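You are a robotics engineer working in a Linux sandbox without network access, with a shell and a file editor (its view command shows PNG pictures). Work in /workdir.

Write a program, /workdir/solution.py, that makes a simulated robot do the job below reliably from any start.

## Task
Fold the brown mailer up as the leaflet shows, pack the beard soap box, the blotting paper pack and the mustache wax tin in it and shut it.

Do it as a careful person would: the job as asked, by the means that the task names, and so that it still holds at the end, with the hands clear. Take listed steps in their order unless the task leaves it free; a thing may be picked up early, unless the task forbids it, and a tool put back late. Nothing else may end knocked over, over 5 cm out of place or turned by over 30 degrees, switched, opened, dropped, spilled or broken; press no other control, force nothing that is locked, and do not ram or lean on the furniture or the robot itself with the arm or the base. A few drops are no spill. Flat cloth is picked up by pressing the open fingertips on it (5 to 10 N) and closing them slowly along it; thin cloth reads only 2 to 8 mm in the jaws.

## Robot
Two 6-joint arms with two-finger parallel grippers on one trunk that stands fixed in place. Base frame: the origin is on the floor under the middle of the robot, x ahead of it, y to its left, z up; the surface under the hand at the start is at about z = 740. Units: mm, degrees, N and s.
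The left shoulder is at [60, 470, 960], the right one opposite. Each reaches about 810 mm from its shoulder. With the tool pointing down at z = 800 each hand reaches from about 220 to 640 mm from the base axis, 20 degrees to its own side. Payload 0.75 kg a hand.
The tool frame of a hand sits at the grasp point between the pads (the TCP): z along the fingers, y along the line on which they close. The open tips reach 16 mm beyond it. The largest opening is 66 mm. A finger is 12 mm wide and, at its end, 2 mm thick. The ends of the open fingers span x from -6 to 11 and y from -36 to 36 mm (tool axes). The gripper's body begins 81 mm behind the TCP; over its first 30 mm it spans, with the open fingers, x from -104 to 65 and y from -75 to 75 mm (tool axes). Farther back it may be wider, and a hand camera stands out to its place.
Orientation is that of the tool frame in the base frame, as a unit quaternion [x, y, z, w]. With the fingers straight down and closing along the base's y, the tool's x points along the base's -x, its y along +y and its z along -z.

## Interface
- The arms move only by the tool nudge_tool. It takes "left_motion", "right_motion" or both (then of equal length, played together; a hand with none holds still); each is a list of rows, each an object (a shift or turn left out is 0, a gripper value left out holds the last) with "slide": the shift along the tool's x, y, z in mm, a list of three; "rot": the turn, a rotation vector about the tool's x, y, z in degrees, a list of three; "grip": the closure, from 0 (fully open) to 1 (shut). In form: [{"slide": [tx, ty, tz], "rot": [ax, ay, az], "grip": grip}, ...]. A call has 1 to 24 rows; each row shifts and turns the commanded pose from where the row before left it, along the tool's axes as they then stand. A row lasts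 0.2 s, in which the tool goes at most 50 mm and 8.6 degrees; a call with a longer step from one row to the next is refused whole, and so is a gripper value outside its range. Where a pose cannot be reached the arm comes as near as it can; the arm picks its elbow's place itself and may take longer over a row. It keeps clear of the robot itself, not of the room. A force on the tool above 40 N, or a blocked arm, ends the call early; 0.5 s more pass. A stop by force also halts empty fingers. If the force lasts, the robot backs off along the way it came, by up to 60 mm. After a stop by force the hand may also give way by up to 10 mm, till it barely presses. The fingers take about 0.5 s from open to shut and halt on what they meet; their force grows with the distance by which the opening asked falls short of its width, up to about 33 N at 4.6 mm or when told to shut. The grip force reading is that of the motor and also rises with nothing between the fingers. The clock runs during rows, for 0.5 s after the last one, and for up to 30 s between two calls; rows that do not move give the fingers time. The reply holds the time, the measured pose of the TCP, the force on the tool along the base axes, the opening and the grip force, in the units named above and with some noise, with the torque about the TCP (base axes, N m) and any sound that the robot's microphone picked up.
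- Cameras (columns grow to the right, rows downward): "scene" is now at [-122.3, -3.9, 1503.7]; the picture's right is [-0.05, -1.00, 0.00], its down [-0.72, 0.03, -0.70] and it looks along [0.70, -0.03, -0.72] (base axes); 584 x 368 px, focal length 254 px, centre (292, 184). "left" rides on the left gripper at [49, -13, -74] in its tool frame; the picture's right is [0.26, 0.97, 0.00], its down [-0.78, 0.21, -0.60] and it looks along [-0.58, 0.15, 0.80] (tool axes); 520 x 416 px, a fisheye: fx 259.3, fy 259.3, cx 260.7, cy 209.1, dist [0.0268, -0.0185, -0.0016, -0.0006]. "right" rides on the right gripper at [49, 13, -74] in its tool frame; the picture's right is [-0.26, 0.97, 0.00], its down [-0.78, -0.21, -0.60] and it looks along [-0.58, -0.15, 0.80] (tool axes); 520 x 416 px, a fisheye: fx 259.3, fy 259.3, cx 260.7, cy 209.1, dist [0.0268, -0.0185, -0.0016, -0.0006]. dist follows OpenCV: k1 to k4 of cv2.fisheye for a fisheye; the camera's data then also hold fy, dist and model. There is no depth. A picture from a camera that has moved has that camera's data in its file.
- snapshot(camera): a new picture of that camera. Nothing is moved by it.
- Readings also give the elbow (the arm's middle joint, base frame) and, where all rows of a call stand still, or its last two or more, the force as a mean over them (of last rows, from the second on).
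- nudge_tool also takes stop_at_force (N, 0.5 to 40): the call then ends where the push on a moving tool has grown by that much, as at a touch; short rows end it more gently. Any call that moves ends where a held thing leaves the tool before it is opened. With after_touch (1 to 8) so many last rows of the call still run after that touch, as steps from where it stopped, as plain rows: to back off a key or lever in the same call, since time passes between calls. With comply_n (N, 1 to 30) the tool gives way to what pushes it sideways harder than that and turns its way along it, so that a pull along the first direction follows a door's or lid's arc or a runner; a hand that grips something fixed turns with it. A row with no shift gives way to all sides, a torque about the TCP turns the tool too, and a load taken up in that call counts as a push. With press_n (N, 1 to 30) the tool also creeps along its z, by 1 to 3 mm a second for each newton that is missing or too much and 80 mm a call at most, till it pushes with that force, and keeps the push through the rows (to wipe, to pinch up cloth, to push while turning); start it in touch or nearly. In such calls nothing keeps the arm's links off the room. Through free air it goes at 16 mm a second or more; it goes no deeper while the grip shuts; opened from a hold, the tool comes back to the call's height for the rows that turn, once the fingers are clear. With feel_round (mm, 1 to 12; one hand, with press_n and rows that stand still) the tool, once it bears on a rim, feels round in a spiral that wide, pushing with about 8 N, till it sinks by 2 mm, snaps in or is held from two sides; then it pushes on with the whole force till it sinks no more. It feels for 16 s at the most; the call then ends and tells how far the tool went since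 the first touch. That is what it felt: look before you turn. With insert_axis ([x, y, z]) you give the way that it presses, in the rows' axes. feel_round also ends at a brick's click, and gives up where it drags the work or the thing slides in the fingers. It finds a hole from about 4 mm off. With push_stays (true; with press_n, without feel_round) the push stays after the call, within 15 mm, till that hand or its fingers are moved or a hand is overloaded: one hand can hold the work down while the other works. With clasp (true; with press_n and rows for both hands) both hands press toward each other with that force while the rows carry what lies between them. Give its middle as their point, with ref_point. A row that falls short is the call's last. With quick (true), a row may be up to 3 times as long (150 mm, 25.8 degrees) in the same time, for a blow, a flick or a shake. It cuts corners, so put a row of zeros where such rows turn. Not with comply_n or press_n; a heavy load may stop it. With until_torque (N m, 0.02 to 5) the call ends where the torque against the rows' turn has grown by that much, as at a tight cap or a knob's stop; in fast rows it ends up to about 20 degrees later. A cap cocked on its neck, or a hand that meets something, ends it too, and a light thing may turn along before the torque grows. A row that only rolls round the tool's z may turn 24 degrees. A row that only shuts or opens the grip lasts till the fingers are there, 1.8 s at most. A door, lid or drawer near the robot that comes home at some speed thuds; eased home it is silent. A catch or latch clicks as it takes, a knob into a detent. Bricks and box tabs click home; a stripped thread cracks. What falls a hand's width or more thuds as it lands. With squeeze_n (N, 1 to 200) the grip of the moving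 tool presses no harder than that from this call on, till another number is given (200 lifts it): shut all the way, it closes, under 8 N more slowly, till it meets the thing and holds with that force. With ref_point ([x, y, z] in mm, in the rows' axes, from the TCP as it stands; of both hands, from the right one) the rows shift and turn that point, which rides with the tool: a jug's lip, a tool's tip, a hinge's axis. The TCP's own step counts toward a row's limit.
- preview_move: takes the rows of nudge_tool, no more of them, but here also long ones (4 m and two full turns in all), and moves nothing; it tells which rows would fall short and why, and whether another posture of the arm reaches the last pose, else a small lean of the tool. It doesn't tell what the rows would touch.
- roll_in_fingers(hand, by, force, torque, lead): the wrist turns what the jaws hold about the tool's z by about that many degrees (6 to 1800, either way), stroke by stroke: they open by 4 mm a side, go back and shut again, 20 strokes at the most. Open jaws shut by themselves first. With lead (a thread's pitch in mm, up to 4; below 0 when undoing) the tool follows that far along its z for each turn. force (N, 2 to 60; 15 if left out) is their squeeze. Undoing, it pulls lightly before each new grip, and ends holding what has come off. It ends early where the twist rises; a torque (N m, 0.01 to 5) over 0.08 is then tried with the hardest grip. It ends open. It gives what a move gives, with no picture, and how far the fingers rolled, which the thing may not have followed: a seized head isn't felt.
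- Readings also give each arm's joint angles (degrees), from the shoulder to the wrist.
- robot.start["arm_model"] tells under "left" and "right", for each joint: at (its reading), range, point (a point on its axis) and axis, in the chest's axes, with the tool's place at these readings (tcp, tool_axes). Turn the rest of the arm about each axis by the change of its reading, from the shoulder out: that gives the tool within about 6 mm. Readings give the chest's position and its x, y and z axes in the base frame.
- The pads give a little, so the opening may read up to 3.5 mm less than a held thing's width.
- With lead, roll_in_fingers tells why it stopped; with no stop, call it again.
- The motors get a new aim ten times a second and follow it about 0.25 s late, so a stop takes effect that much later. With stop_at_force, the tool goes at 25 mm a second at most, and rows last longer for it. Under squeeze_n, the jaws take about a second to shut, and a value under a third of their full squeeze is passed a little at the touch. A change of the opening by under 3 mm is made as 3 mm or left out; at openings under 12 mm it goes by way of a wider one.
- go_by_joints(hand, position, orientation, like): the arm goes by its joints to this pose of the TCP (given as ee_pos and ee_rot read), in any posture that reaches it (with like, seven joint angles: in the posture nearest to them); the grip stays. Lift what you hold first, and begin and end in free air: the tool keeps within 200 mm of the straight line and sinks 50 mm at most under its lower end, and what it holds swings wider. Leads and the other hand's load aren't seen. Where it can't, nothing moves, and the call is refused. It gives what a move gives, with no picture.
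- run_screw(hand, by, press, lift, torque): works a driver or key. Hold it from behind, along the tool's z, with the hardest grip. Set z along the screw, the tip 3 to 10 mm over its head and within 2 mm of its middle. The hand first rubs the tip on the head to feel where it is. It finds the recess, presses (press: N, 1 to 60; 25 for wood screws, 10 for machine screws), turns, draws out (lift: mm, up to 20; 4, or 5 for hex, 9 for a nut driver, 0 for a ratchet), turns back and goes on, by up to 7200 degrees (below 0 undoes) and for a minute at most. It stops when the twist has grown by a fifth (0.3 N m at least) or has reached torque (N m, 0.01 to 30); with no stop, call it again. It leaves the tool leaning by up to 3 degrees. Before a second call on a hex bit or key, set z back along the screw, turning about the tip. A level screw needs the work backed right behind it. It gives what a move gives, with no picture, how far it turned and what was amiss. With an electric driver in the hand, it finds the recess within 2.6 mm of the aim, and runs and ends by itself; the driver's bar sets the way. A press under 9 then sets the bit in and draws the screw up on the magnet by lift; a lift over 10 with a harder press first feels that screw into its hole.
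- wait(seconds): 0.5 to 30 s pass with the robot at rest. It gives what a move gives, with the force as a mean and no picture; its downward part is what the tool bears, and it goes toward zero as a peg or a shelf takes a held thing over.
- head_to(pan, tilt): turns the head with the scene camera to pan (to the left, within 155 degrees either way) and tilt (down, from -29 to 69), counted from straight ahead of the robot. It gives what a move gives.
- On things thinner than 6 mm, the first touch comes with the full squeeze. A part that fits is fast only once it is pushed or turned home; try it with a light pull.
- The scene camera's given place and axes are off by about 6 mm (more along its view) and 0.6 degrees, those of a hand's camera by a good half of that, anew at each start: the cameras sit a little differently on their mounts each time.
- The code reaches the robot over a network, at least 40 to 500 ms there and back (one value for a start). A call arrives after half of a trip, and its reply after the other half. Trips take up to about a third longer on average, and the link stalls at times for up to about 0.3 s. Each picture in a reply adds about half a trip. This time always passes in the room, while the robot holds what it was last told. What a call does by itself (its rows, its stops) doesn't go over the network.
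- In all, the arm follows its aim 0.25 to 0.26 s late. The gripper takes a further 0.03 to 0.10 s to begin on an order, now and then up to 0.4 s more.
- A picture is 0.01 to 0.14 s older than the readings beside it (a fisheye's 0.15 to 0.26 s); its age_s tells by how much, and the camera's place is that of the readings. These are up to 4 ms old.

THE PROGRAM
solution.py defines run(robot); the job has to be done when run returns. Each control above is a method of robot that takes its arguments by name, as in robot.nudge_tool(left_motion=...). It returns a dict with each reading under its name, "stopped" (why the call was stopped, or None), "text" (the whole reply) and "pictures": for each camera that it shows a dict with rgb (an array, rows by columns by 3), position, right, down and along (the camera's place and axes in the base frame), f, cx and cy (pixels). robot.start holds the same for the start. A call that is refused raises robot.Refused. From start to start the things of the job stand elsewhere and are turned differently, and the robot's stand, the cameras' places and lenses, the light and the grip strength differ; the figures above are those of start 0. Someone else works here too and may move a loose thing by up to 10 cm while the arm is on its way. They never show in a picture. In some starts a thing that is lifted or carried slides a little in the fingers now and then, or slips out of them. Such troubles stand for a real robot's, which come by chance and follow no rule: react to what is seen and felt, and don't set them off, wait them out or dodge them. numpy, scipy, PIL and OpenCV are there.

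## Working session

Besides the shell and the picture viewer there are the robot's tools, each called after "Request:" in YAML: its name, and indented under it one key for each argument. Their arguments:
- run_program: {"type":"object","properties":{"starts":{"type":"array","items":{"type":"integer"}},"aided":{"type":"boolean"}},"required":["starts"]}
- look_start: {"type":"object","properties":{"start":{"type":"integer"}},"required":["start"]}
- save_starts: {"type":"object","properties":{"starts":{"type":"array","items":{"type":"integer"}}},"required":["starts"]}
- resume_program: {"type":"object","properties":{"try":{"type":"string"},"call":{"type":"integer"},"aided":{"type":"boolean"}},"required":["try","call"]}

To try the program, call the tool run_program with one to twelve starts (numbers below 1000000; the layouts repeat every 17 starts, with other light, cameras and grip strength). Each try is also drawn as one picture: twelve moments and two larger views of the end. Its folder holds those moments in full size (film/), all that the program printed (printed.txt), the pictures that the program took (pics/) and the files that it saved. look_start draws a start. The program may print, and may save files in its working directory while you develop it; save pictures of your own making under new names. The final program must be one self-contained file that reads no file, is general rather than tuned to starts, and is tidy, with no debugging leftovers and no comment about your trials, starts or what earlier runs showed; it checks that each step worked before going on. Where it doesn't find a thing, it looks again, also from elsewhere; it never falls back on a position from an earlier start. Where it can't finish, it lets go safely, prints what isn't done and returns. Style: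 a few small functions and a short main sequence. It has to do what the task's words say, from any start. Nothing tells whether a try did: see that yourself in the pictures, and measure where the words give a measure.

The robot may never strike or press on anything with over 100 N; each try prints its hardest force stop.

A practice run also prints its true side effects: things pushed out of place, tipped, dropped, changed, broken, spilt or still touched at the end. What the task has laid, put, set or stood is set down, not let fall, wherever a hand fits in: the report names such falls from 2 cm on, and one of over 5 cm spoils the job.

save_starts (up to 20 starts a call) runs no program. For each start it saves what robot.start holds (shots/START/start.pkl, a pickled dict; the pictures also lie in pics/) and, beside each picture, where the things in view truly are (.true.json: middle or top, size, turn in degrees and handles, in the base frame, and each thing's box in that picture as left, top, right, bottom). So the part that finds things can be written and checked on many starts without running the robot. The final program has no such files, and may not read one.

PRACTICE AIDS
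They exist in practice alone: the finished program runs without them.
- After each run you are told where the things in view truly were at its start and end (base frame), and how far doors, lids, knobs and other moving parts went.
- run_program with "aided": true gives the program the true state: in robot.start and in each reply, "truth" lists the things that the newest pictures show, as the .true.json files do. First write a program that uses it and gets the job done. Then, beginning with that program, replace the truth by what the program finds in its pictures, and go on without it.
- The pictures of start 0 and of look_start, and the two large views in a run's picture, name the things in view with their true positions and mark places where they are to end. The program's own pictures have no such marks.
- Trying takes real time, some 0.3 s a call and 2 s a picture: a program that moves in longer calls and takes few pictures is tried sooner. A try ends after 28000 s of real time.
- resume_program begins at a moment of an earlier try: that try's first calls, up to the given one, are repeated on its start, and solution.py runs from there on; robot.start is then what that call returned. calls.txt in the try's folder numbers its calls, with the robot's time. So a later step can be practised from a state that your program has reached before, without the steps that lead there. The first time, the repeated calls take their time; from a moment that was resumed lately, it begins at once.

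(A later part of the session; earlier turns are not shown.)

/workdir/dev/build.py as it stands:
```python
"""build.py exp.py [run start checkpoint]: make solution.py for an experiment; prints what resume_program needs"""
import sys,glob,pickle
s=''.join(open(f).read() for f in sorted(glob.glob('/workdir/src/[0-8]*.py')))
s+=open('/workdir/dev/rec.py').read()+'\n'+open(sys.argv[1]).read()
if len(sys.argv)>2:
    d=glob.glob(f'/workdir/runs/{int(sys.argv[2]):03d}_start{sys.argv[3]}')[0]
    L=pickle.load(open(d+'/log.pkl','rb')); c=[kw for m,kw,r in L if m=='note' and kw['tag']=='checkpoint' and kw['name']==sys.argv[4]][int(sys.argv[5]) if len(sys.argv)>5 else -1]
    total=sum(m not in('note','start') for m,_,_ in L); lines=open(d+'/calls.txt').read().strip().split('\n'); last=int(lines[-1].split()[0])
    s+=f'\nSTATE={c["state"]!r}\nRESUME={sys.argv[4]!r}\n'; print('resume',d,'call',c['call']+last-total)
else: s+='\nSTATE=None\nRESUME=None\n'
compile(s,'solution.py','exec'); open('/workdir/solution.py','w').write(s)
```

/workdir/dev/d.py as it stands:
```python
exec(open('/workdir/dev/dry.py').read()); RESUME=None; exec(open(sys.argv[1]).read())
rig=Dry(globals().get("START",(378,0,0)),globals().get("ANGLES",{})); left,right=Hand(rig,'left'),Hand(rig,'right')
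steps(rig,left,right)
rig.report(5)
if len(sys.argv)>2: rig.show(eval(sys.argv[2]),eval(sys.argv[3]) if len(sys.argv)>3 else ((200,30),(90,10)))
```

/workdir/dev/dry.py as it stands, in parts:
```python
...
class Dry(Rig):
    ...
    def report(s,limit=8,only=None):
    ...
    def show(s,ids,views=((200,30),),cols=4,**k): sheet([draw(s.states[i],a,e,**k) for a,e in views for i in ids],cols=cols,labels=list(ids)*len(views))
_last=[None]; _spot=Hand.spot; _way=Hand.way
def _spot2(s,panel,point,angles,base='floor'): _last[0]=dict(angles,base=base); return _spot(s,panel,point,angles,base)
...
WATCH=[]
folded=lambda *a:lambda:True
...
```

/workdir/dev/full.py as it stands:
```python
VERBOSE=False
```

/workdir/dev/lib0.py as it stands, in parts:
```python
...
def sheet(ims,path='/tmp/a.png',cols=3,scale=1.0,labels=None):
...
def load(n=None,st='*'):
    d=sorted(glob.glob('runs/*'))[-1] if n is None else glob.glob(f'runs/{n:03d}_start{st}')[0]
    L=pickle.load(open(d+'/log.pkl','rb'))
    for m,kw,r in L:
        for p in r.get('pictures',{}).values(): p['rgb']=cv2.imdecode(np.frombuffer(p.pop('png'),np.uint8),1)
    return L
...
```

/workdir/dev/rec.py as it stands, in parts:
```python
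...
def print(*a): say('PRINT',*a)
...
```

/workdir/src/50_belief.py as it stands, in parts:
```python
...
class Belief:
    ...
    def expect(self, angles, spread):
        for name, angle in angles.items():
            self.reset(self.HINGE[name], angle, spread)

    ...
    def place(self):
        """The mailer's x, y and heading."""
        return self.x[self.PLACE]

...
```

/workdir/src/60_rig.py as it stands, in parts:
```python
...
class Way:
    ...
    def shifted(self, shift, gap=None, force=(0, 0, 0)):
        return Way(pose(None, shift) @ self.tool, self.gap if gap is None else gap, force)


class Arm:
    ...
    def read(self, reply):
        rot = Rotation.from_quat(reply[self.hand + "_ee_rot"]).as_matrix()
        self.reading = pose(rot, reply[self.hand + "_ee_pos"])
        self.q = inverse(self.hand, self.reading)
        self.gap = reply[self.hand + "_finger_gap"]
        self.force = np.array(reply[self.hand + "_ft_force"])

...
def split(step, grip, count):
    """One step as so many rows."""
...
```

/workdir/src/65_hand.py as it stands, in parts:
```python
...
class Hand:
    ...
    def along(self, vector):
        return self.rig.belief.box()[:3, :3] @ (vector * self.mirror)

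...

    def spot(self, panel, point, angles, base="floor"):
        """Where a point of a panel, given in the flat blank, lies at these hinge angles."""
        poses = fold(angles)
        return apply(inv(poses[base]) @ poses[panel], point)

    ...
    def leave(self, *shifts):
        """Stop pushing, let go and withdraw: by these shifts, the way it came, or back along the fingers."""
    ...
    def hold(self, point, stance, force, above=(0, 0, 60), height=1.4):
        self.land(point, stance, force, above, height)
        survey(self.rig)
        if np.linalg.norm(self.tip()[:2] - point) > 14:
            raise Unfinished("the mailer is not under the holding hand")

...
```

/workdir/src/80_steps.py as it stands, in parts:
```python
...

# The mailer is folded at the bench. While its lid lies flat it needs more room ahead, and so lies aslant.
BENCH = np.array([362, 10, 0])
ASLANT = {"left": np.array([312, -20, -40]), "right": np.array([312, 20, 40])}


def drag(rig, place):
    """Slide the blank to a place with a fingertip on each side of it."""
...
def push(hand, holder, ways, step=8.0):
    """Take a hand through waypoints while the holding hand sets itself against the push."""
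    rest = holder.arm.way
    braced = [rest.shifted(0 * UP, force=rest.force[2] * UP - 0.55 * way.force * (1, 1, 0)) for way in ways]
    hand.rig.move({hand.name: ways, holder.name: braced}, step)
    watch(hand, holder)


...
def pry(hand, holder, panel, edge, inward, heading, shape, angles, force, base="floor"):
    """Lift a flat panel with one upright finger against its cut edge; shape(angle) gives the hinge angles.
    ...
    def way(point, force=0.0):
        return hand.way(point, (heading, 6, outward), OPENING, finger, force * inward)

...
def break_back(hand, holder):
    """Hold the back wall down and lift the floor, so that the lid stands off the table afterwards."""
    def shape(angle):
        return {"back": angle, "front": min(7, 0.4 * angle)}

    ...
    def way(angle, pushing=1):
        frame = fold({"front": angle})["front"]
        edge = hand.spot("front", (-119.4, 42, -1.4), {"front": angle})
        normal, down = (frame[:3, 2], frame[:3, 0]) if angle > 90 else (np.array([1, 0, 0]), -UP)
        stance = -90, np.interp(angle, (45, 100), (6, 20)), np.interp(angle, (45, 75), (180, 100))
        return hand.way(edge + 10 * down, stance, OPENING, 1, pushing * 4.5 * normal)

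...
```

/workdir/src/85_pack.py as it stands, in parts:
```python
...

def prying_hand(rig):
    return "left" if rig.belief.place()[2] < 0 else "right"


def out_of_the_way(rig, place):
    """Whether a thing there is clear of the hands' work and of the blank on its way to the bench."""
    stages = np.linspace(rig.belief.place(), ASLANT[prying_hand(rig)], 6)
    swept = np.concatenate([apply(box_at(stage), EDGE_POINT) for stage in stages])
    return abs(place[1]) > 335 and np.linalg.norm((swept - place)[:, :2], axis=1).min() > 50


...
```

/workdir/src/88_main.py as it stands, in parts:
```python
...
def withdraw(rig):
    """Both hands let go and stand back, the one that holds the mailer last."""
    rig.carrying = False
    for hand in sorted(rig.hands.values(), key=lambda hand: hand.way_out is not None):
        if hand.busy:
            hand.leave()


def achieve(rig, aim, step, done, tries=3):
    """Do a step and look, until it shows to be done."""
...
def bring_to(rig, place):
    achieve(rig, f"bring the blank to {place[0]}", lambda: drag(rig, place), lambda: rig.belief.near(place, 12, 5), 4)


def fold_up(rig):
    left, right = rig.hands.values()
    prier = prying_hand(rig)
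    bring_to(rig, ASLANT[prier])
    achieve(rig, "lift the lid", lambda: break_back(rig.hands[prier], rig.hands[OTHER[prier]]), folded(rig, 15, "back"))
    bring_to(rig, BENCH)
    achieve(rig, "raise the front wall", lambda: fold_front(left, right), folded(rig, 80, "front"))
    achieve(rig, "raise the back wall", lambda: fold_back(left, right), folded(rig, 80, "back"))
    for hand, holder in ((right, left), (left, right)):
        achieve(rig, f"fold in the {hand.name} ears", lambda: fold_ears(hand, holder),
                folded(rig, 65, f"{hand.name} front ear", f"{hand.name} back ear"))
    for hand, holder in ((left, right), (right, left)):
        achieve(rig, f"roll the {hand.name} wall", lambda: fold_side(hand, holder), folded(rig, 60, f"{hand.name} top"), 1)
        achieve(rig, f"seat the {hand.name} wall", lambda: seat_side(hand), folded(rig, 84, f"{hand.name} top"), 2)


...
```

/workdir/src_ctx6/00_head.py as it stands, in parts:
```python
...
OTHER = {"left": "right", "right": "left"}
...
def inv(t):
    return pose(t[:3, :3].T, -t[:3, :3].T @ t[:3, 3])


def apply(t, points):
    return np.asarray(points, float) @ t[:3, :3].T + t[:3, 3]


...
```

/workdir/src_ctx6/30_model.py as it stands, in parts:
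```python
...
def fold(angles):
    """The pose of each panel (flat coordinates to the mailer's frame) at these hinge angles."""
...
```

```bash
cd /workdir && dev/ss 44 19 | cut -c1-260 | head -60; grep -n "def break_back" -A22 src_ctx6/80_steps.py; grep -n "^def pry" -A45 src_ctx6/80_steps.py
```

```text
/workdir/runs/044_start19
[9] T cal
[14] down blotting paper pack [ 1.9 -2.  -0.7] 36.4 [-2.   0.1  4.9]
[17] down mustache wax tin [ 3.9 -0.5  0.6] 39.8 [-2.4 -0.2  6.2]
[21] shares 0.91 0.96 0.9 err [0.2 0.2 0. ]
[21] T clear the bench
[27] shares 0.94 0.96 0.88 err [0.  0.5 0.3]
[27] T bring the blank to 312
[29] shares 0.89 0.84 err [0.1 0.2 0.2]
[30] 0 -0 | want [-87  45   3] off [ 1.6  1.1 -0. ] gap 66 F [-10   9   3] [ 2  4 15]
[30] 0 0 | want [-69  45  78] off [14.7  7.2  6.3] gap 66 F [ 0  0 -2] [ 1  6 17]
[30] 0 0 | want [-91  45  27] off [-1.6  2.  -1.7] gap 66 F [ 1 -1  1] [-2  1 14]
[30] 0 0 | want [-87  45   3] off [ 1.4  0.7 -0.4] gap 66 F [-9  8  5] [ 2  5 14]
[30] 0 0 | want [-13  45 136] off [6.9 6.1 3.9] gap 66 F [-2  3  1] [ 2  1 15]
[30] 0 0 | want [-78  45  86] off [ 0.   0.7 -0.9] gap 66 F [ 2 -3 -1] [-2  2 18]
[33] shares 0.94 0.97 0.89 err [0.  0.1 0.4]
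[33] T lift the lid
[35] shares 0.88 0.83 err [-0.   0.2  0.4]
[36] 0 0 | want [-87  45   3] off [ 1.  -0.2 -0.5] gap 66 F [-10   9   6] [ 2  2 15]
[36] 0 0 | want [-69  45  78] off [13.2  6.7  6. ] gap 66 F [ 0 -1 -2] [ 2  4 15]
[36] 0 0 | want [-91  45  27] off [-1.5  1.3 -1.6] gap 66 F [0 0 2] [-2  3 17]
[36] 0 0 | want [-87  45   3] off [ 1.3 -0.  -0.4] gap 66 F [-9  8  3] [ 3  4 15]
[36] 0 0 | want [-13  45 136] off [5.2 4.8 2.9] gap 66 F [-3  3 -1] [ 0  3 16]
[36] 0 0 | want [-78  45  86] off [-0.8  0.4 -1.6] gap 66 F [ 2 -2 -1] [-1  2 17]
[39] shares 0.93 0.96 0.89 err [0.2 0.4 0.6]
[39] T lift the lid
[41] shares 0.89 0.86 err [-0.1  0.6  0.6]
[42] 0 0 | want [-87  45   3] off [ 1.  -0.5 -0.2] gap 66 F [-9  9  6] [ 1  5 16]
[42] 0 0 | want [-69  45  78] off [13.5  5.7  5.6] gap 66 F [ 1 -1 -2] [ 0  6 16]
[42] 0 0 | want [-91  45  27] off [-2.5  1.  -1.8] gap 66 F [2 0 1] [-2  2 17]
[42] 0 0 | want [-87  45   2] off [ 0.9  0.1 -0.1] gap 66 F [-11  10   5] [ 3  4 15]
[42] 0 0 | want [-13  45 135] off [5.6 3.2 1.7] gap 66 F [-2  2  0] [ 0  3 18]
[42] 0 0 | want [-78  45  85] off [-1.7 -0.1 -2.4] gap 66 F [ 2 -3 -2] [-2  2 17]
[45] shares 0.94 0.96 0.87 err [ 0.5  0.7 -0.2]
[45] T lift the lid
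[45] ERR ['main:1710', 'job:1569', 'fold_up:1542', 'achieve:1527'] Unfinished('could not lift the lid')
95:def break_back(rig, left, right):
96-    WATCH[:] = "back", "front"
97-    right.hold((88, 0), (180, 35, 90), 16)
98-    pry(left, right, "front", (-119.4, 25), (1, 0), -90, lambda a: {"back": a, "front": min(7, 0.4 * a)}, (23, 52), 8, "back")
99-    push(left, right, [left.arm.way.shifted(left.along(v)) for v in ((-20, 0, -10), (-65, 0, -50))], step=10)
100-    left.leave((-15, 0, 70))
101-    right.leave((0, 20, 90))
102-    rig.belief.expect({"back": 25}, 5)
103-    mark(rig, 'broken')
104-
105-
106-def fold_front(rig, left, right):
107-    def way(angle, pushing=1):
108-        frame = fold({"front": angle})["front"]
109-        edge = left.spot("front", (-119.4, 42, -1.4), {"front": angle})
110-        normal, down = (frame[:3, 2], frame[:3, 0]) if angle > 90 else (np.array([1, 0, 0]), -UP)
111-        stance = -90, np.interp(angle, (45, 100), (6, 20)), np.interp(angle, (45, 75), (180, 100))
112-        return left.way(edge + 10 * down, stance, OPENING, 1, pushing * 4.5 * normal)
113-
114-    WATCH[:] = "front", "back", "left front ear"
115-    right.hold((12, 3), (-90, 30, 60), 22, (0, 0, 110))
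116-    survey(rig)
117-    pry(left, right, "front", (-119.4, 42), (1, 0), -90, lambda a: {"front": a}, (26, 45), 13)
56:def pry(hand, holder, panel, edge, inward, heading, shape, angles, force, base="floor"):
57-    """Lift a flat panel with one upright finger against its cut edge; shape(angle) gives the hinge angles.
58-
59-    The first stroke holds by friction alone and leaves the edge a little up; the second gets under it."""
60-    rig, edge, inward = hand.rig, np.array([*edge, 0.0]), unit([*inward, 0])
61-    outward = np.degrees(np.arctan2(-inward[1], -inward[0]))
62-
63-    def way(point, force=0.0):
64-        return hand.way(point, (heading, 6, outward), OPENING, finger, force * inward)
65-
66-    def stage(angle, depth, force):
67-        point = hand.spot(panel, edge, shape(angle), base)
68-        return way(point + (level - min(depth, point[2] / 2)) * UP - (force == 0) * 6 * inward, force)
69-
70-    def stroke(top, depth):
71-        hand.go(stage(0, 0, 0.1), stage(0, 0, 2), step=2)
72-        push(hand, holder, [stage(0, 0, force)])
73-        push(hand, holder, [stage(a, depth, force if a < 30 else 0.55 * force) for a in np.linspace(0, top, 9)[1:]], step=5)
74-        rig.pause(3)
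75-        watch(hand, holder)
76-
77-    def find_table():
78-        hand.go(way(outside + 9 * UP))
79-        rig.feel(hand.name, way(outside + 4 * UP), 2.0)
80-        return hand.tip(finger)[2] + 0.4
81-
82-    finger, outside = np.sign(wrap(heading - outward)), edge - 5 * inward
83-    hand.swing(way(outside + 60 * UP))
84-    hand.go(way(outside + 25 * UP))
85-    rig.belief.loosen(3, 1)
86-    rig.look(hand.name)
87-    level = find_table()
88-    stroke(angles[0], 0)
89-    push(hand, holder, [stage(t * angles[0], 0, 0) for t in (1, 0.6, 0.3)], step=10)
90-    level = find_table()
91-    stroke(angles[1], 10)
92-    mark(rig, 'pry ' + panel)
93-
94-
95-def break_back(rig, left, right):
96-    WATCH[:] = "back", "front"
97-    right.hold((88, 0), (180, 35, 90), 16)
98-    pry(left, right, "front", (-119.4, 25), (1, 0), -90, lambda a: {"back": a, "front": min(7, 0.4 * a)}, (23, 52), 8, "back")
99-    push(left, right, [left.arm.way.shifted(left.along(v)) for v in ((-20, 0, -10), (-65, 0, -50))], step=10)
100-    left.leave((-15, 0, 70))
101-    right.leave((0, 20, 90))
```

```bash
cd /workdir && ls runs/044_start19 runs/044_start19/film runs/044_start19/pics | head -80; cat dev/lib0.py; grep -n "" runs/044_start19/calls.txt | sed -n 100,140p | cut -c1-200
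```

```text
runs/044_start19:
calls.txt
film
film.png
log.pkl
pics
printed.txt
solution.py

runs/044_start19/film:
00_0s.png
01_41s.png
02_53s.png
03_86s.png
04_118s.png
05_136s.png
06_195s.png
07_268s.png
08_340s.png
09_380s.png
10_430s.png
11_456s.png

runs/044_start19/pics:
000_left.json
000_left.png
000_right.json
000_right.png
000_scene.json
000_scene.png
002_left.json
002_left.png
004_right.json
004_right.png
006_scene.json
006_scene.png
008_left.json
008_left.png
011_left.json
011_left.png
013_left.json
013_left.png
017_right.json
017_right.png
020_right.json
020_right.png
022_right.json
022_right.png
028_scene.json
028_scene.png
029_scene.json
029_scene.png
030_scene.json
030_scene.png
031_scene.json
031_scene.png
035_left.json
035_left.png
037_left.json
037_left.png
067_scene.json
067_scene.png
070_right.json
070_right.png
073_right.json
073_right.png
105_scene.json
105_scene.png
106_scene.json
106_scene.png
107_left.json
107_left.png
108_right.json
108_right.png
109_scene.json
109_scene.png
110_scene.json
110_scene.png
111_scene.json
111_scene.png
import numpy as np, pickle, json, cv2
from scipy.spatial.transform import Rotation as Rot
def ray(p,u,v):
    x=(u-p['cx'])/p['f']; y=(v-p['cy'])/p.get('fy',p['f'])
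    if p.get('model')=='fisheye':
        x,y=cv2.fisheye.undistortPoints(np.array([[[x,y]]],float),np.eye(3),np.array(p['dist'],float))[0,0]
    return np.array(p['along'])+x*np.array(p['right'])+y*np.array(p['down'])
def hit(p,u,v,z=740):
    r=ray(p,u,v); o=np.array(p['position']); return o+r*(z-o[2])/r[2]
def sheet(ims,path='/tmp/a.png',cols=3,scale=1.0,labels=None):
    ims=[cv2.resize(i,None,fx=scale,fy=scale,interpolation=cv2.INTER_CUBIC if scale>1 else cv2.INTER_AREA) for i in ims]
    H=max(i.shape[0] for i in ims); W=max(i.shape[1] for i in ims)
    rows=(len(ims)+cols-1)//cols
    m=np.zeros((H*rows,W*cols,3),np.uint8)
    for j,i in enumerate(ims):
        i=np.ascontiguousarray(i).copy()
        cv2.putText(i,str(labels[j] if labels else j),(5,18),0,0.55,(255,0,0),2)
        m[(j//cols)*H:(j//cols)*H+i.shape[0],(j%cols)*W:(j%cols)*W+i.shape[1]]=i
    cv2.imwrite(path,m[:,:,::-1])
def campose(p):
    R=np.array([p['right'],p['down'],p['along']]).T
    U,_,V=np.linalg.svd(R)
    T=np.eye(4); T[:3,:3]=U@V; T[:3,3]=p['position']; return T
def proj(p,Pc):
    if p.get('model')=='fisheye':
        r=np.hypot(Pc[...,0],Pc[...,1])+1e-9; th=np.arctan2(r,Pc[...,2]); k=p['dist']; t2=th*th
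        d=th*(1+t2*(k[0]+t2*(k[1]+t2*(k[2]+t2*k[3]))))/r
    else: d=1/np.maximum(Pc[...,2],1e-6)
    return np.stack([p['cx']+p['f']*d*Pc[...,0],p['cy']+p.get('fy',p['f'])*d*Pc[...,1]],-1)
def mframe(x,y,yaw,z=740):
    T=np.eye(4); T[:3,:3]=Rot.from_euler('z',yaw+90,degrees=True).as_matrix(); T[:3,3]=[x,y,z]; return T
def rectify(p,Tmc,z=3,s=2,U=(-140,300),V=(-245,245)):
    u=np.arange(U[1],U[0],-1/s); v=np.arange(V[1],V[0],-1/s)
    uu,vv=np.meshgrid(u,v,indexing='ij')
    P=np.stack([uu,vv,np.full_like(uu,z)],-1)
    Pc=(P-Tmc[:3,3])@Tmc[:3,:3]
    px=proj(p,Pc).astype(np.float32)
    return cv2.remap(p['rgb'],px[...,0],px[...,1],cv2.INTER_CUBIC)
def grid(im,s=2,U=(-140,300),V=(-245,245),step=50):
    im=im.copy()
    for u in range(-100,301,step):
        for v in range(-200,201,step):
            cv2.drawMarker(im,(int((V[1]-v)*s),int((U[1]-u)*s)),(255,0,0),cv2.MARKER_CROSS,7)
    return im
import glob
def load(n=None,st='*'):
    d=sorted(glob.glob('runs/*'))[-1] if n is None else glob.glob(f'runs/{n:03d}_start{st}')[0]
    L=pickle.load(open(d+'/log.pkl','rb'))
    for m,kw,r in L:
        for p in r.get('pictures',{}).values(): p['rgb']=cv2.imdecode(np.frombuffer(p.pop('png'),np.uint8),1)
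    return L
def pics(L,cam=None): return [p for m,kw,r in L if m=='snapshot' for c,p in r['pictures'].items() if cam in(None,c)]
np.set_printoptions(precision=2,suppress=True,linewidth=170)
100:100 131.9 s nudge_tool
101:101 132.8 s nudge_tool
102:102 133.7 s nudge_tool
103:103 134.6 s nudge_tool
104:104 135.5 s nudge_tool
105:105 136.6 s nudge_tool
106:106 137.5 s nudge_tool
107:107 138.4 s nudge_tool
108:108 139.3 s nudge_tool
109:109 142.6 s nudge_tool
110:110 144.0 s nudge_tool
111:111 145.1 s nudge_tool
112:112 146.0 s nudge_tool
113:113 146.9 s nudge_tool
114:114 147.8 s nudge_tool
115:115 148.7 s nudge_tool
116:116 149.6 s nudge_tool
117:117 150.5 s nudge_tool
118:118 151.4 s nudge_tool
119:119 152.3 s nudge_tool
120:120 153.2 s nudge_tool
121:121 154.1 s nudge_tool
122:122 156.0 s nudge_tool
123:123 157.9 s nudge_tool
124:124 158.9 s nudge_tool
125:125 160.2 s nudge_tool
126:126 161.9 s nudge_tool
127:127 165.6 s nudge_tool
128:128 166.5 s nudge_tool
129:129 167.8 s nudge_tool
130:130 169.4 s nudge_tool
131:131 172.7 s nudge_tool
132:132 172.9 s snapshot
133:133 173.2 s snapshot
134:134 173.5 s snapshot
135:135 179.9 s nudge_tool
136:136 181.2 s nudge_tool
137:137 182.3 s nudge_tool
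138:138 183.2 s nudge_tool
139:139 184.1 s nudge_tool
140:140 185.0 s nudge_tool
```

```bash
cd /workdir && python3 - <<'E'
import sys; sys.path.insert(0,'dev')
from lib0 import *
f=sorted(glob.glob('runs/044_start19/film/*.png'))
ims=[cv2.imread(x)[:,:,::-1] for x in f[6:10]]
print(ims[0].shape)
L=load(44,19); 
P=[(i,c,p) for i,(m,kw,r) in enumerate(L) if m=='snapshot' for c,p in r['pictures'].items()]
print([(i,c) for i,c,p in P][20:45])
sheet(ims,'/tmp/a.png',2,scale=0.8,labels=[x.split('/')[-1] for x in f[6:10]])
E
```

```text
(400, 640, 3)
[(164, 'left'), (165, 'right'), (174, 'scene'), (175, 'scene'), (176, 'scene'), (253, 'scene'), (254, 'left'), (255, 'right'), (296, 'scene'), (297, 'right'), (307, 'right'), (381, 'scene'), (382, 'left'), (383, 'right'), (424, 'scene'), (425, 'right'), (435, 'right'), (507, 'scene'), (508, 'left'), (509, 'right'), (552, 'scene'), (553, 'right'), (563, 'right'), (635, 'scene'), (636, 'left')]
```

View /tmp/a.png

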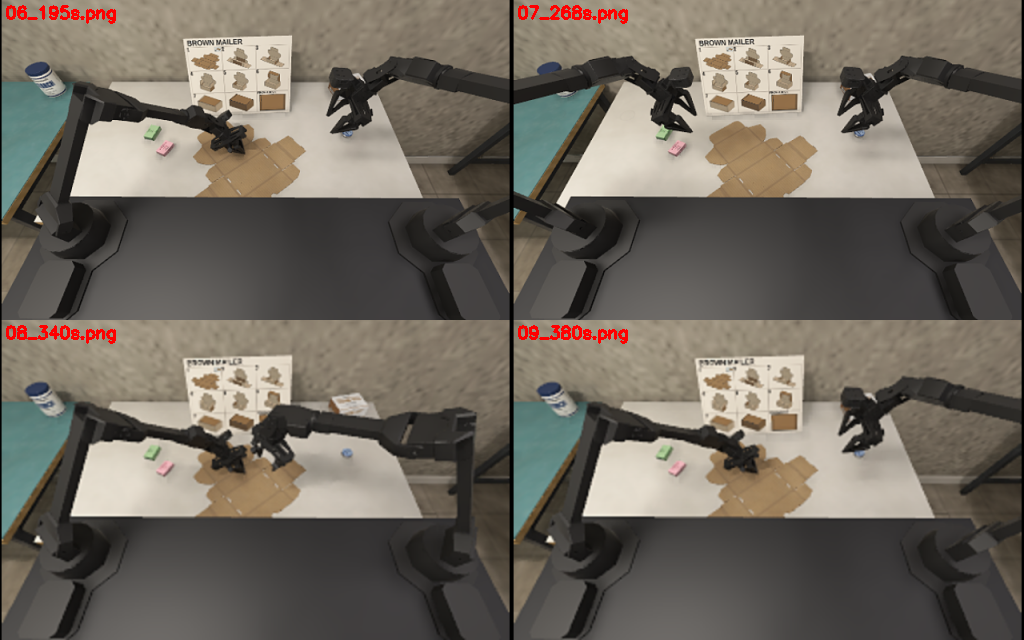

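```bash
cd /workdir && cat dev/dry.py; cat /tmp/d.py; cat dev/df
```

```text
"""Dry run: a fake robot that follows the waypoints, with clearances to the card, table, platform and other hand."""
exec(open('/workdir/dev/lib.py').read())
from scipy.spatial import ConvexHull,cKDTree
from scipy.ndimage import distance_transform_edt as edt
def bx(x,y,z): return np.array([(a,b,c) for a in x for b in y for c in z],float)
FING=np.array([(x,y,16.5) for x in(-1.5,7.5) for y in(0,2)]+[(-25,y,-43) for y in(0,25)]+[(19,0,-30),(19,21,-30),(27,1,-50),(27,25,-50)]+[(x,y,-72) for x in(-19,19) for y in(6.5,25)],float)
def hulls(hand,gap):
    s=SIDE[hand]
    return {'f+':FING+(0,gap/2,0),'f-':(FING+(0,gap/2,0))*(1,-1,1),'rail':bx((-17,17),(-74,74),(-72,-97)),'d405':bx((-112,-65),(-35,35),(-97,-137)),
      'motor':bx((-65,12),(-20,20),(-97,-135)),'eye':bx((43,67),(-13*s-12,-13*s+12),(-70,-94)),'stalk':bx((17,45),(-13*s-6,-13*s+6),(-80,-97)),'wrist':bx((-35,35),(-35,35),(-135,-230))}
def surf(V,d):
    H=ConvexHull(V); out=[]
    for t in V[H.simplices]:
        n=int(max(np.linalg.norm(t-np.roll(t,1,0),axis=1))/d)+1
        out+=[t[0]+(t[1]-t[0])*i/n+(t[2]-t[0])*j/n for i in range(n+1) for j in range(n+1-i)]
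    out=np.array(out); _,k=np.unique(np.round(out/d*1.3),axis=0,return_index=True); return np.vstack([out[k],V])
_C={}
def cloud(hand,gap):
    key=(hand,round(gap))
    if key not in _C:
        d={}
        for n,V in hulls(hand,round(gap)).items():
            p=surf(V,2.5 if n[0]=='f' else 5)
            if n[0]=='f': d['tip'+n[1]]=p[p[:,2]>6]; d[n]=p[p[:,2]<=6]
            else: d[n]=p
        _C[key]=(list(d),np.vstack(list(d.values())),np.concatenate([[k]*len(p) for k,p in enumerate(d.values())]))
    return _C[key]
def _sd(n):
    m=np.zeros((1000,1200),np.uint8); cv2.fillPoly(m,[np.round((np.array(PANELS[n][3])+(300,250))*16).astype(np.int32)],1,shift=3); return (edt(m==0)/2).astype(np.float32)
SD={n:_sd(n) for n in NAMES}
def panel_dist(n,T,P):
    p=apply(inv(T),P); c=np.round((p[:,:2]+(300,250))*2).astype(int); cc=np.clip(c,0,(1199,999))
    return np.hypot(SD[n][cc[:,1],cc[:,0]]+np.abs(c-cc).sum(1)/2,np.maximum(np.abs(p[:,2])-CARD/2,0))
def clearances(state,hand):
    """{(part, thing): distance}"""
    tool,gap=state[hand]; names,P,lab=cloud(hand,gap); P=apply(tool,P); out={}
    def add(thing,d):
        if d.min()<30:
            for k in np.unique(lab[d<30]): out[names[k],thing]=d[lab==k].min()
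    poses=fold(state['angles'])
    for n in NAMES:
        T=state['box']@poses[n]
        if n!='floor' and abs(T[2,2]-1)<1e-4 and abs(T[2,3]-741.4)<.5: continue
        add(n,panel_dist(n,T,P))
    add('table',P[:,2]-TABLE); add('platform',np.hypot(np.maximum(P[:,0]-175,0),np.maximum(np.abs(P[:,2]-825)-9,0)))
    add('leaflet',(590+.68*(P[:,2]-740)-P[:,0])*.83)
    t2,g2=state[OTHER[hand]]
    if np.linalg.norm(t2[:3,3]-tool[:3,3])<420:
        d=cKDTree(apply(t2,cloud(OTHER[hand],g2)[1][::3])).query(P,distance_upper_bound=45)[0]; add('other+25',d-25)
    return out
def draw(state,az=200,el=30,size=(400,330),scale=0.85,centre=(0,0,70)):
    R=ry(el)@rz(-az); B=inv(state['box']); faces=[]
    poses=fold(state['angles'])
    for n in NAMES:
        o=np.array(PANELS[n][3],float); T=poses[n]; faces.append((apply(T,np.c_[o,0*o[:,0]]),np.array([205,160,105]),T[:3,2],-500 if abs(T[2,2]-1)<1e-3 and abs(T[2,3])<.5 else 0))
    for h in SIDE:
        tool,gap=state[h]
        for V in hulls(h,gap).values():
            V=apply(B@tool,V); H=ConvexHull(V)
            for t,e in zip(V[H.simplices],H.equations):
                if (R@e[:3])[0]>0: faces.append((t,np.array([90,110,170] if h=='left' else [90,160,110]),e[:3],0))
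    im=np.full((size[1],size[0],3),250,np.uint8); zb=np.full(im.shape[:2],-1e9); yy,xx=np.mgrid[:size[1],:size[0]]
    for V,col,n,bias in faces:
        p=(V-centre)@R.T; q=np.c_[size[0]/2+p[:,1]*scale,size[1]/2-p[:,2]*scale]; nn=R@n
        if abs(nn[0])<1e-3: nn[0]=1e-3
        m=np.zeros(im.shape[:2],np.uint8); pts=[np.round(q*4).astype(np.int32)]; cv2.fillPoly(m,pts,1,shift=2)
        if len(V)>3: cv2.polylines(m,pts,True,2,1,shift=2)
        w=np.nonzero(m); dep=np.clip(p[0,0]-(nn[1]*(xx[w]-q[0,0])-nn[2]*(yy[w]-q[0,1]))/scale/nn[0],p[:,0].min(),p[:,0].max()); ok=dep>zb[w]
        w=(w[0][ok],w[1][ok]); zb[w]=dep[ok]; im[w]=(col*(0.65+0.35*abs(n@unit([-.3,.5,.8]))))[None]*np.where(m[w]==2,.5,1)[:,None]
    return im
class Dry(Rig):
    def __init__(s,box=(300,0,0),angles={}):
        s.belief=Belief(); s.belief.x[s.belief.BOX]=box[0],box[1],0,0,0,box[2]; s.belief.expect(angles,1); s.states=[]; s.label=''; s.base='floor'
        s.arms={h:Arm(h,s.belief,s._reply({k:post(k) for k in SIDE})) for h in SIDE}; s.hands={h:Hand(s,h) for h in SIDE}; s.carrying=False
    def _reply(s,ways):
        r={}
        for h,w in ways.items(): r.update({h+'_ee_rot':Rotation.from_matrix(w.tool[:3,:3]).as_quat(),h+'_ee_pos':w.tool[:3,3],h+'_finger_gap':w.gap,h+'_ft_force':[0,0,0]})
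        return r
    def move(s,paths,step=20):
        for ways in zip(*paths.values()):
            starts=[s.arms[h].way for h in paths]; n=max(s.row_count(a,b,8) for a,b in zip(starts,ways)); a0=s.belief.angles(); a1=dict(a0)
            for w in ways: a1.update(getattr(w,'angles',{})); s.base=getattr(w,'base',s.base)
            for t in np.arange(1,n+1)/n:
                for h,a,b in zip(paths,starts,ways): s.arms[h].way=a.toward(b,t)
                s.states.append(dict(label=s.label,moving=list(paths),end=t==1,angles=(A:={k:a0[k]+(a1[k]-a0[k])*t for k in a0}),box=s.belief.box()@inv(fold(A)[s.base]),**{h:(s.arms[h].way.tool,s.arms[h].way.gap) for h in SIDE}))
            s.belief.expect(a1,1)
        s.take(s._reply({h:s.arms[h].way for h in SIDE}))
    def settle(s,*a,**k): pass
    def press(s,*a,**k): pass
    def pause(s,t): pass
    clicks=0
    def grip(s,hand,gap): s.clicks+=1; s.go(hand,s.arms[hand].way.shifted(0*UP,gap)); s.arms[hand].gap=max(gap,2.8); return max(gap,2.8)
    def look(s,*a,**k): return 1
    def feel(s,hand,way,force,direction=-UP,*a,**k):
        s.go(hand,way); return way
    def report(s,limit=8,only=None):
        for label in dict.fromkeys(st['label'] for st in s.states):
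            if only and not any(label.startswith(o) for o in only): continue
            worst={}; Q={h:[] for h in SIDE}
            for i,st in enumerate(s.states):
                if st['label']!=label: continue
                for h in SIDE:
                    q=inverse(h,st[h][0]); w=np.linalg.norm(apply(st[h][0],(0,0,-HAND))-shoulder(h))
                    if h in st['moving']: Q[h].append([w,*q])
                    for (part,thing),d in clearances(st,h).items():
                        k=(h[0]+':'+part,thing)
                        if d<(22 if thing in('platform','leaflet') else limit) and d<worst.get(k,(99,))[0]-.01: worst[k]=(d,i)
            ids=[i for i,st in enumerate(s.states) if st['label']==label]
            txt=f'{label} [{ids[0]}-{ids[-1]}]'
            for h,q in Q.items():
                if q: q=np.array(q); txt+=f' {h[0]}: reach {q[:,0].max():.0f} j2 {q[:,2].max():.0f} roll {q[:,4].min():.0f}..{q[:,4].max():.0f} bend {q[:,5].min():.0f}..{q[:,5].max():.0f} twist {q[:,6].min():.0f}..{q[:,6].max():.0f}'+(' ELBOW' if q[:,3].max()>172 else '')
            print(txt); w=[f'{k[0]}/{k[1].replace("left ","L").replace("right ","R")} {d:.0f}@{i}' for k,(d,i) in worst.items() if not(k[1] in('table','floor') and d>-1.5 and ('tip' in k[0] or d>2 and ':f' in k[0]))]
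            if w: print('    ',', '.join(w))
    def show(s,ids,views=((200,30),),cols=4,**k): sheet([draw(s.states[i],a,e,**k) for a,e in views for i in ids],cols=cols,labels=list(ids)*len(views))
_last=[None]; _spot=Hand.spot; _way=Hand.way
def _spot2(s,panel,point,angles,base='floor'): _last[0]=dict(angles,base=base); return _spot(s,panel,point,angles,base)
Hand.spot=_spot2
def _way2(s,*a,**k):
    w=_way(s,*a,**k)
    if _last[0] is not None: w.base=_last[0].pop('base'); w.angles={n.replace('left',s.name):v for n,v in _last[0].items()}; _last[0]=None
    return w
Hand.way=_way2
def mark(rig,label,*a,**k): rig.label=f'{label}#{len(rig.states)}'
def say(*a): pass
def survey(rig,*a,**k): rig.base='floor'
def now(*a): return []
def joint_margin(hand,tool):
    q=inverse(hand,tool); w=np.linalg.norm(apply(tool,(0,0,-HAND))-shoulder(hand))
    return min((590-w)/2,2*(66-q[1]),q[4]-20,170-abs(q[3]),170-abs(q[5]),(170-q[2]))
def search(rig,ids,hand,points,headings=range(-180,180,15),leans=(0,15,25,35,45),towards=(45,60,75,90,105,120,135),gap=0,top=8,skip=('tip',)):
    """the best stances for a hand that stands still through these states"""
    H=Hand(rig,hand); out=[]
    for p in points:
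        for hd in headings:
            for ln in leans:
                for tw in (towards if ln else (90,)):
                    w=_way(H,np.array([*p,1.4][:3],float),(hd,ln,tw),gap); jm=joint_margin(hand,w.tool)
                    if jm<0: continue
                    worst=(14,'')
                    for i in ids:
                        st=dict(rig.states[i]); st[hand]=(w.tool,gap)
                        for (part,thing),d in clearances(st,hand).items():
                            if thing in('table','floor') and part[:-1] in('tip','f'): d=14 if d>1 or part[0]=='t' else 0
                            if thing=='other+25': d+=10
                            if d<worst[0]: worst=(d,f'{part}/{thing}@{i}')
                        if worst[0]<1: break
                    out.append((round(min(worst[0],jm/1.5),1),round(jm),tuple(p),(hd,ln,tw),worst[1]))
    for o in sorted(out,key=lambda o:(-o[0],-o[1]))[:top]: print(*o)
def _score(a):
    H,states,stance,panel,gap,finger,other=_S[0],_S[1],a,*_S[2:]
    out=[]
    for angles,point in states:
        w=_way(H,np.array(point,float),stance,gap,finger); jm=joint_margin(H.name,w.tool)/1.5
        if jm<0: out.append((jm,'joints')); continue
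        st=dict(angles={**H.rig.belief.angles(),**angles},box=H.rig.belief.box()); st[H.name]=(w.tool,gap); st[OTHER[H.name]]=other
        worst=(min(14,jm),'joints' if jm<14 else '')
        for (part,thing),d in clearances(st,H.name).items():
            if part[:-1]=='tip' and thing in panel: continue
            if part[:-1]=='f' and thing in panel: d=5*d+3
            if thing=='other+25': d+=10
            if d<worst[0]: worst=(d,f'{part}/{thing}')
        out.append(worst)
    return out
_S=[]
def stances(H,states,panel,gap=0,finger=0,headings=range(-180,180,20),leans=(25,40,55),towards=(60,75,90,105,120),top=6):
    """states: (angles, tip point). Prints the best constant stances and the best that change evenly."""
    import multiprocessing as mp, itertools
    O=H.rig.arms[OTHER[H.name]].way; _S[:]=H,states,panel,gap,finger,(O.tool,O.gap)
    G=list(itertools.product(headings,leans,towards))
    with mp.Pool(os.cpu_count()) as p: R=p.map(_score,G,8)
    D=np.array([[d for d,_ in r] for r in R]); G=np.array(G,float)
    for k in np.argsort(-D.min(1)-.01*D.mean(1))[:top]: print('const',G[k],D[k].round(0),R[k][D[k].argmin()][1])
    n=len(states); tree=cKDTree(G); res=[]
    for i in np.nonzero(D[:,0]>4)[0]:
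        js=np.nonzero((D[:,-1]>4)&(np.abs(G-G[i])<=(80,30,45)).all(1))[0]
        if len(js):
            d=np.array([D[tree.query(G[i]+(G[js]-G[i])*t/(n-1))[1],t] for t in range(n)]).T; sc=d.min(1)+.05*d.mean(1)-.004*np.abs(G[js]-G[i]).sum(1); b=sc.argmax(); res.append((sc[b],G[i],G[js[b]],d[b].round(0)))
    for r in sorted(res,key=lambda r:-r[0])[:top]: print('even',*r[1:])
def watch(*a): pass
PLACES={SOAP:(407,363,-117),PAPER:(553,312,105),TIN:(384,-289,0)}
def look_for(rig,camera,name): x,y,h=PLACES[name]; return Sighting(name,SIZE[name],(x,y,TABLE),h)
def check_hold(arm,thing): arm.way.gap=thing.size[1]
def skip(*a): return False
def packed(*a): return True
WATCH=[]
folded=lambda *a:lambda:True
def truth(*a): pass
def things(*a): pass
_put=put_in
def put_in(rig,hand,thing,heading):
    global at
    _at=at; at=lambda rot,point,gap=0.0,*a,**k:_at(rot,point,gap or thing.size[1],*a,**k)
    try: return _put(rig,hand,thing,heading)
    finally: at=_at

_sd=set_down
def set_down(rig,hand,way,thing):
    p=apply(way.tool,TIP); y=way.tool[:3,1]; PLACES[thing.name]=(p[0],p[1],np.degrees(np.arctan2(y[1],y[0]))+90); return _sd(rig,hand,way,thing)
_leave=Hand.leave
def _leave2(s,*a):
    _leave(s,*a); s.rig.base='floor'
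Hand.leave=_leave2
def mark(rig,label,*a,**k): rig.label=f'after {label}'
def start(s):
    T={t['name']:t for c in ('scene','left','right') for t in json.load(open(f'/workdir/shots/{s}/pics/000_{c}.true.json'))['things']}
    PLACES.update({n:(*T[n]['centre'][:2],T[n]['yaw']) for n in SIZE}); x,y,a=TRUE[s]; return Dry((x,y,a+90))
exec(open('/workdir/dev/dry.py').read())
rig=start(int(sys.argv[1])); calibrate=lambda rig:None; job(rig); rig.report(4); pickle.dump(rig.states,open('/tmp/states.pkl','wb'))
#!/bin/bash
sed 's/[lr]:\(tip\|f\)[+-]\/\([LR]\(front ear\|back ear\|inner\|top\|outer\|wing\)\|front\|back\|lid\|tuck\|floor\) [0-9]*@[0-9]*,\? \?//g' | grep -v '^ *$'
```

```bash
cd /workdir && cp -r src src_ctx7 && python3 - <<'E'
import re
p='src/80_steps.py'; s=open(p).read()
s=s.replace('''# The mailer is folded at the bench. While its lid lies flat it needs more room ahead, and so lies aslant.
BENCH = np.array([362, 10, 0])
ASLANT = {"left": np.array([312, -20, -40]), "right": np.array([312, 20, 40])}
''','''# The mailer is folded at the bench. While its lid lies flat it needs more room ahead, and so lies nearer.
BENCH, NEAR = np.array([362, 10, 0]), np.array([278, 10, 0])
''')
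a=s.index('def break_back'); b=s.index('def fold_front')
s=s[:a]+'''def lift_lid(hand, holder):
    """Pry the lid up by its wing, so that it stands off the table afterwards."""
    WATCH[:] = "back", "lid", "left wing"
    holder.hold((5, -38), (90, 35, 90), 16)
    pry(hand, holder, "left wing", (212, 115), (-0.94, -0.34), 110, lambda a: {"back": a, "lid": min(8, 0.4 * a)}, (23, 52), 9)
    push(hand, holder, [hand.arm.way.shifted(hand.along(v)) for v in ((20, 10, -10), (60, 25, -45))], 10)
    hand.leave((15, 40, 70))
    hand.rig.belief.expect({"back": 25, "lid": 0}, 5)


'''+s[b:]
s=s.replace('force, base="floor"):\n    """Lift','force):\n    """Lift').replace("point = hand.spot(panel, edge, shape(angle), base)","point = hand.spot(panel, edge, shape(angle))")
open(p,'w').write(s)
p='src/65_hand.py'; s=open(p).read()
s=s.replace('''    def spot(self, panel, point, angles, base="floor"):''','''    def spot(self, panel, point, angles):''').replace('''        poses = fold(angles)
        return apply(inv(poses[base]) @ poses[panel], point)''','''        return apply(fold(angles)[panel], point)''')
open(p,'w').write(s)
p='src/85_pack.py'; s=open(p).read()
s=s.replace('''def prying_hand(rig):
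    return "left" if rig.belief.place()[2] < 0 else "right"


''','').replace("ASLANT[prying_hand(rig)]","NEAR")
open(p,'w').write(s)
p='src/88_main.py'; s=open(p).read()
s=s.replace('''    prier = prying_hand(rig)
    bring_to(rig, ASLANT[prier])
    achieve(rig, "lift the lid", lambda: break_back(rig.hands[prier], rig.hands[OTHER[prier]]), folded(rig, 15, "back"))
''','''    bring_to(rig, NEAR)
    achieve(rig, "lift the lid", lambda: lift_lid(left, right), folded(rig, 15, "back"))
''')
open(p,'w').write(s)
p='dev/dry.py'; s=open(p).read()
s=s.replace("def _spot2(s,panel,point,angles,base='floor'): _last[0]=dict(angles,base=base); return _spot(s,panel,point,angles,base)","def _spot2(s,panel,point,angles): _last[0]=dict(angles,base='floor'); return _spot(s,panel,point,angles)")
open(p,'w').write(s)
E
cat > /tmp/e.py <<'E'
exec(open('/workdir/dev/dry.py').read())
rig=Dry(NEAR); l,r=rig.hands.values(); rig.label='lift'; lift_lid(l,r); withdraw(rig); rig.label='drag'; drag(rig,BENCH); withdraw(rig); rig.report(10)
ids=[i for i,s in enumerate(rig.states) if s['label']=='lift']; k=max(ids,key=lambda i:rig.states[i]['angles']['back']); k0=min(i for i in ids if rig.states[i]['angles']['back']>0.1)
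rig.show([k0-1,k],views=((200,30),(90,15)),cols=2,centre=(80,30,90))
E
python3 /tmp/e.py
```

```text
lift [0-263] l: reach 554 j2 54 roll 5..31 bend 59..81 twist -78..-27 r: reach 456 j2 42 roll 31..53 bend 21..58 twist -76..-60
     l:tip+/Lwing 0@135, l:f+/Lwing 3@140, l:tip-/Lwing 0@129, l:tip-/lid 5@129, l:f-/lid 7@129, l:f-/Lwing 0@166, l:f-/other+25 8@157, r:d405/other+25 8@157, l:d405/tuck 3@168, l:motor/tuck 8@168
drag [264-435] l: reach 376 j2 31 roll 31..83 bend 20..59 twist -78..3 r: reach 388 j2 33 roll 31..80 bend 19..58 twist -75..7
```

View /tmp/a.png

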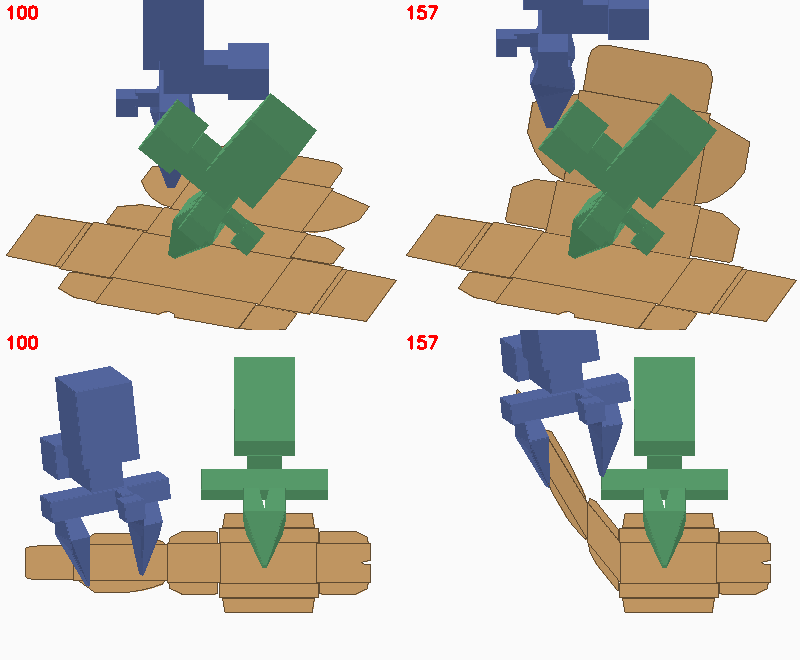

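```bash
cd /workdir && sed -i 's/holder.hold((5, -38), (90, 35, 90), 16)/holder.hold((5, -38), (90, 30, 90), 16)/' src/80_steps.py && python3 dev/build.py dev/full.py && dev/ss 44 22 | cut -c1-200 | head -40
```

```text
/workdir/runs/044_start22
[9] T cal
[10] see scene beard None
[12] see scene blott None
[16] down blotting paper pack [ 1.6 -1.5 -0.8] 36.2 [-2.1  0.2  5.2]
[19] see right musta None
[19] PRINT clear the bench: the mustache wax tin is not where it was
[22] shares 0.82 0.92 0.93 err [-0.1 -0.   0. ]
[22] T clear the bench
[23] see scene beard None
[27] see scene beard None
[32] PRINT clear the bench: a move was stopped: out of reach
[35] shares 0.82 0.91 0.93 err [-0.1  0.1  0. ]
[35] T clear the bench
[36] see scene beard None
[40] see scene beard None
[43] PRINT clear the bench: no hand gets at the blotting paper pack
[46] shares 0.82 0.89 0.93 err [-0.1  0.1  0. ]
[46] T clear the bench
[47] see scene beard None
[51] see scene beard None
[56] PRINT clear the bench: a move was stopped: out of reach
[59] shares 0.82 0.9 0.93 err [-0.  0.  0.]
[59] T clear the bench
[60] see scene beard None
[64] see scene beard None
[69] PRINT clear the bench: a move was stopped: out of reach
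[72] shares 0.82 0.9 0.93 err [0.  0.1 0.1]
[72] T clear the bench
[73] see scene beard None
[76] ERR ['main:1710', 'job:1568', 'achieve:1527'] Unfinished('could not clear the bench')
```

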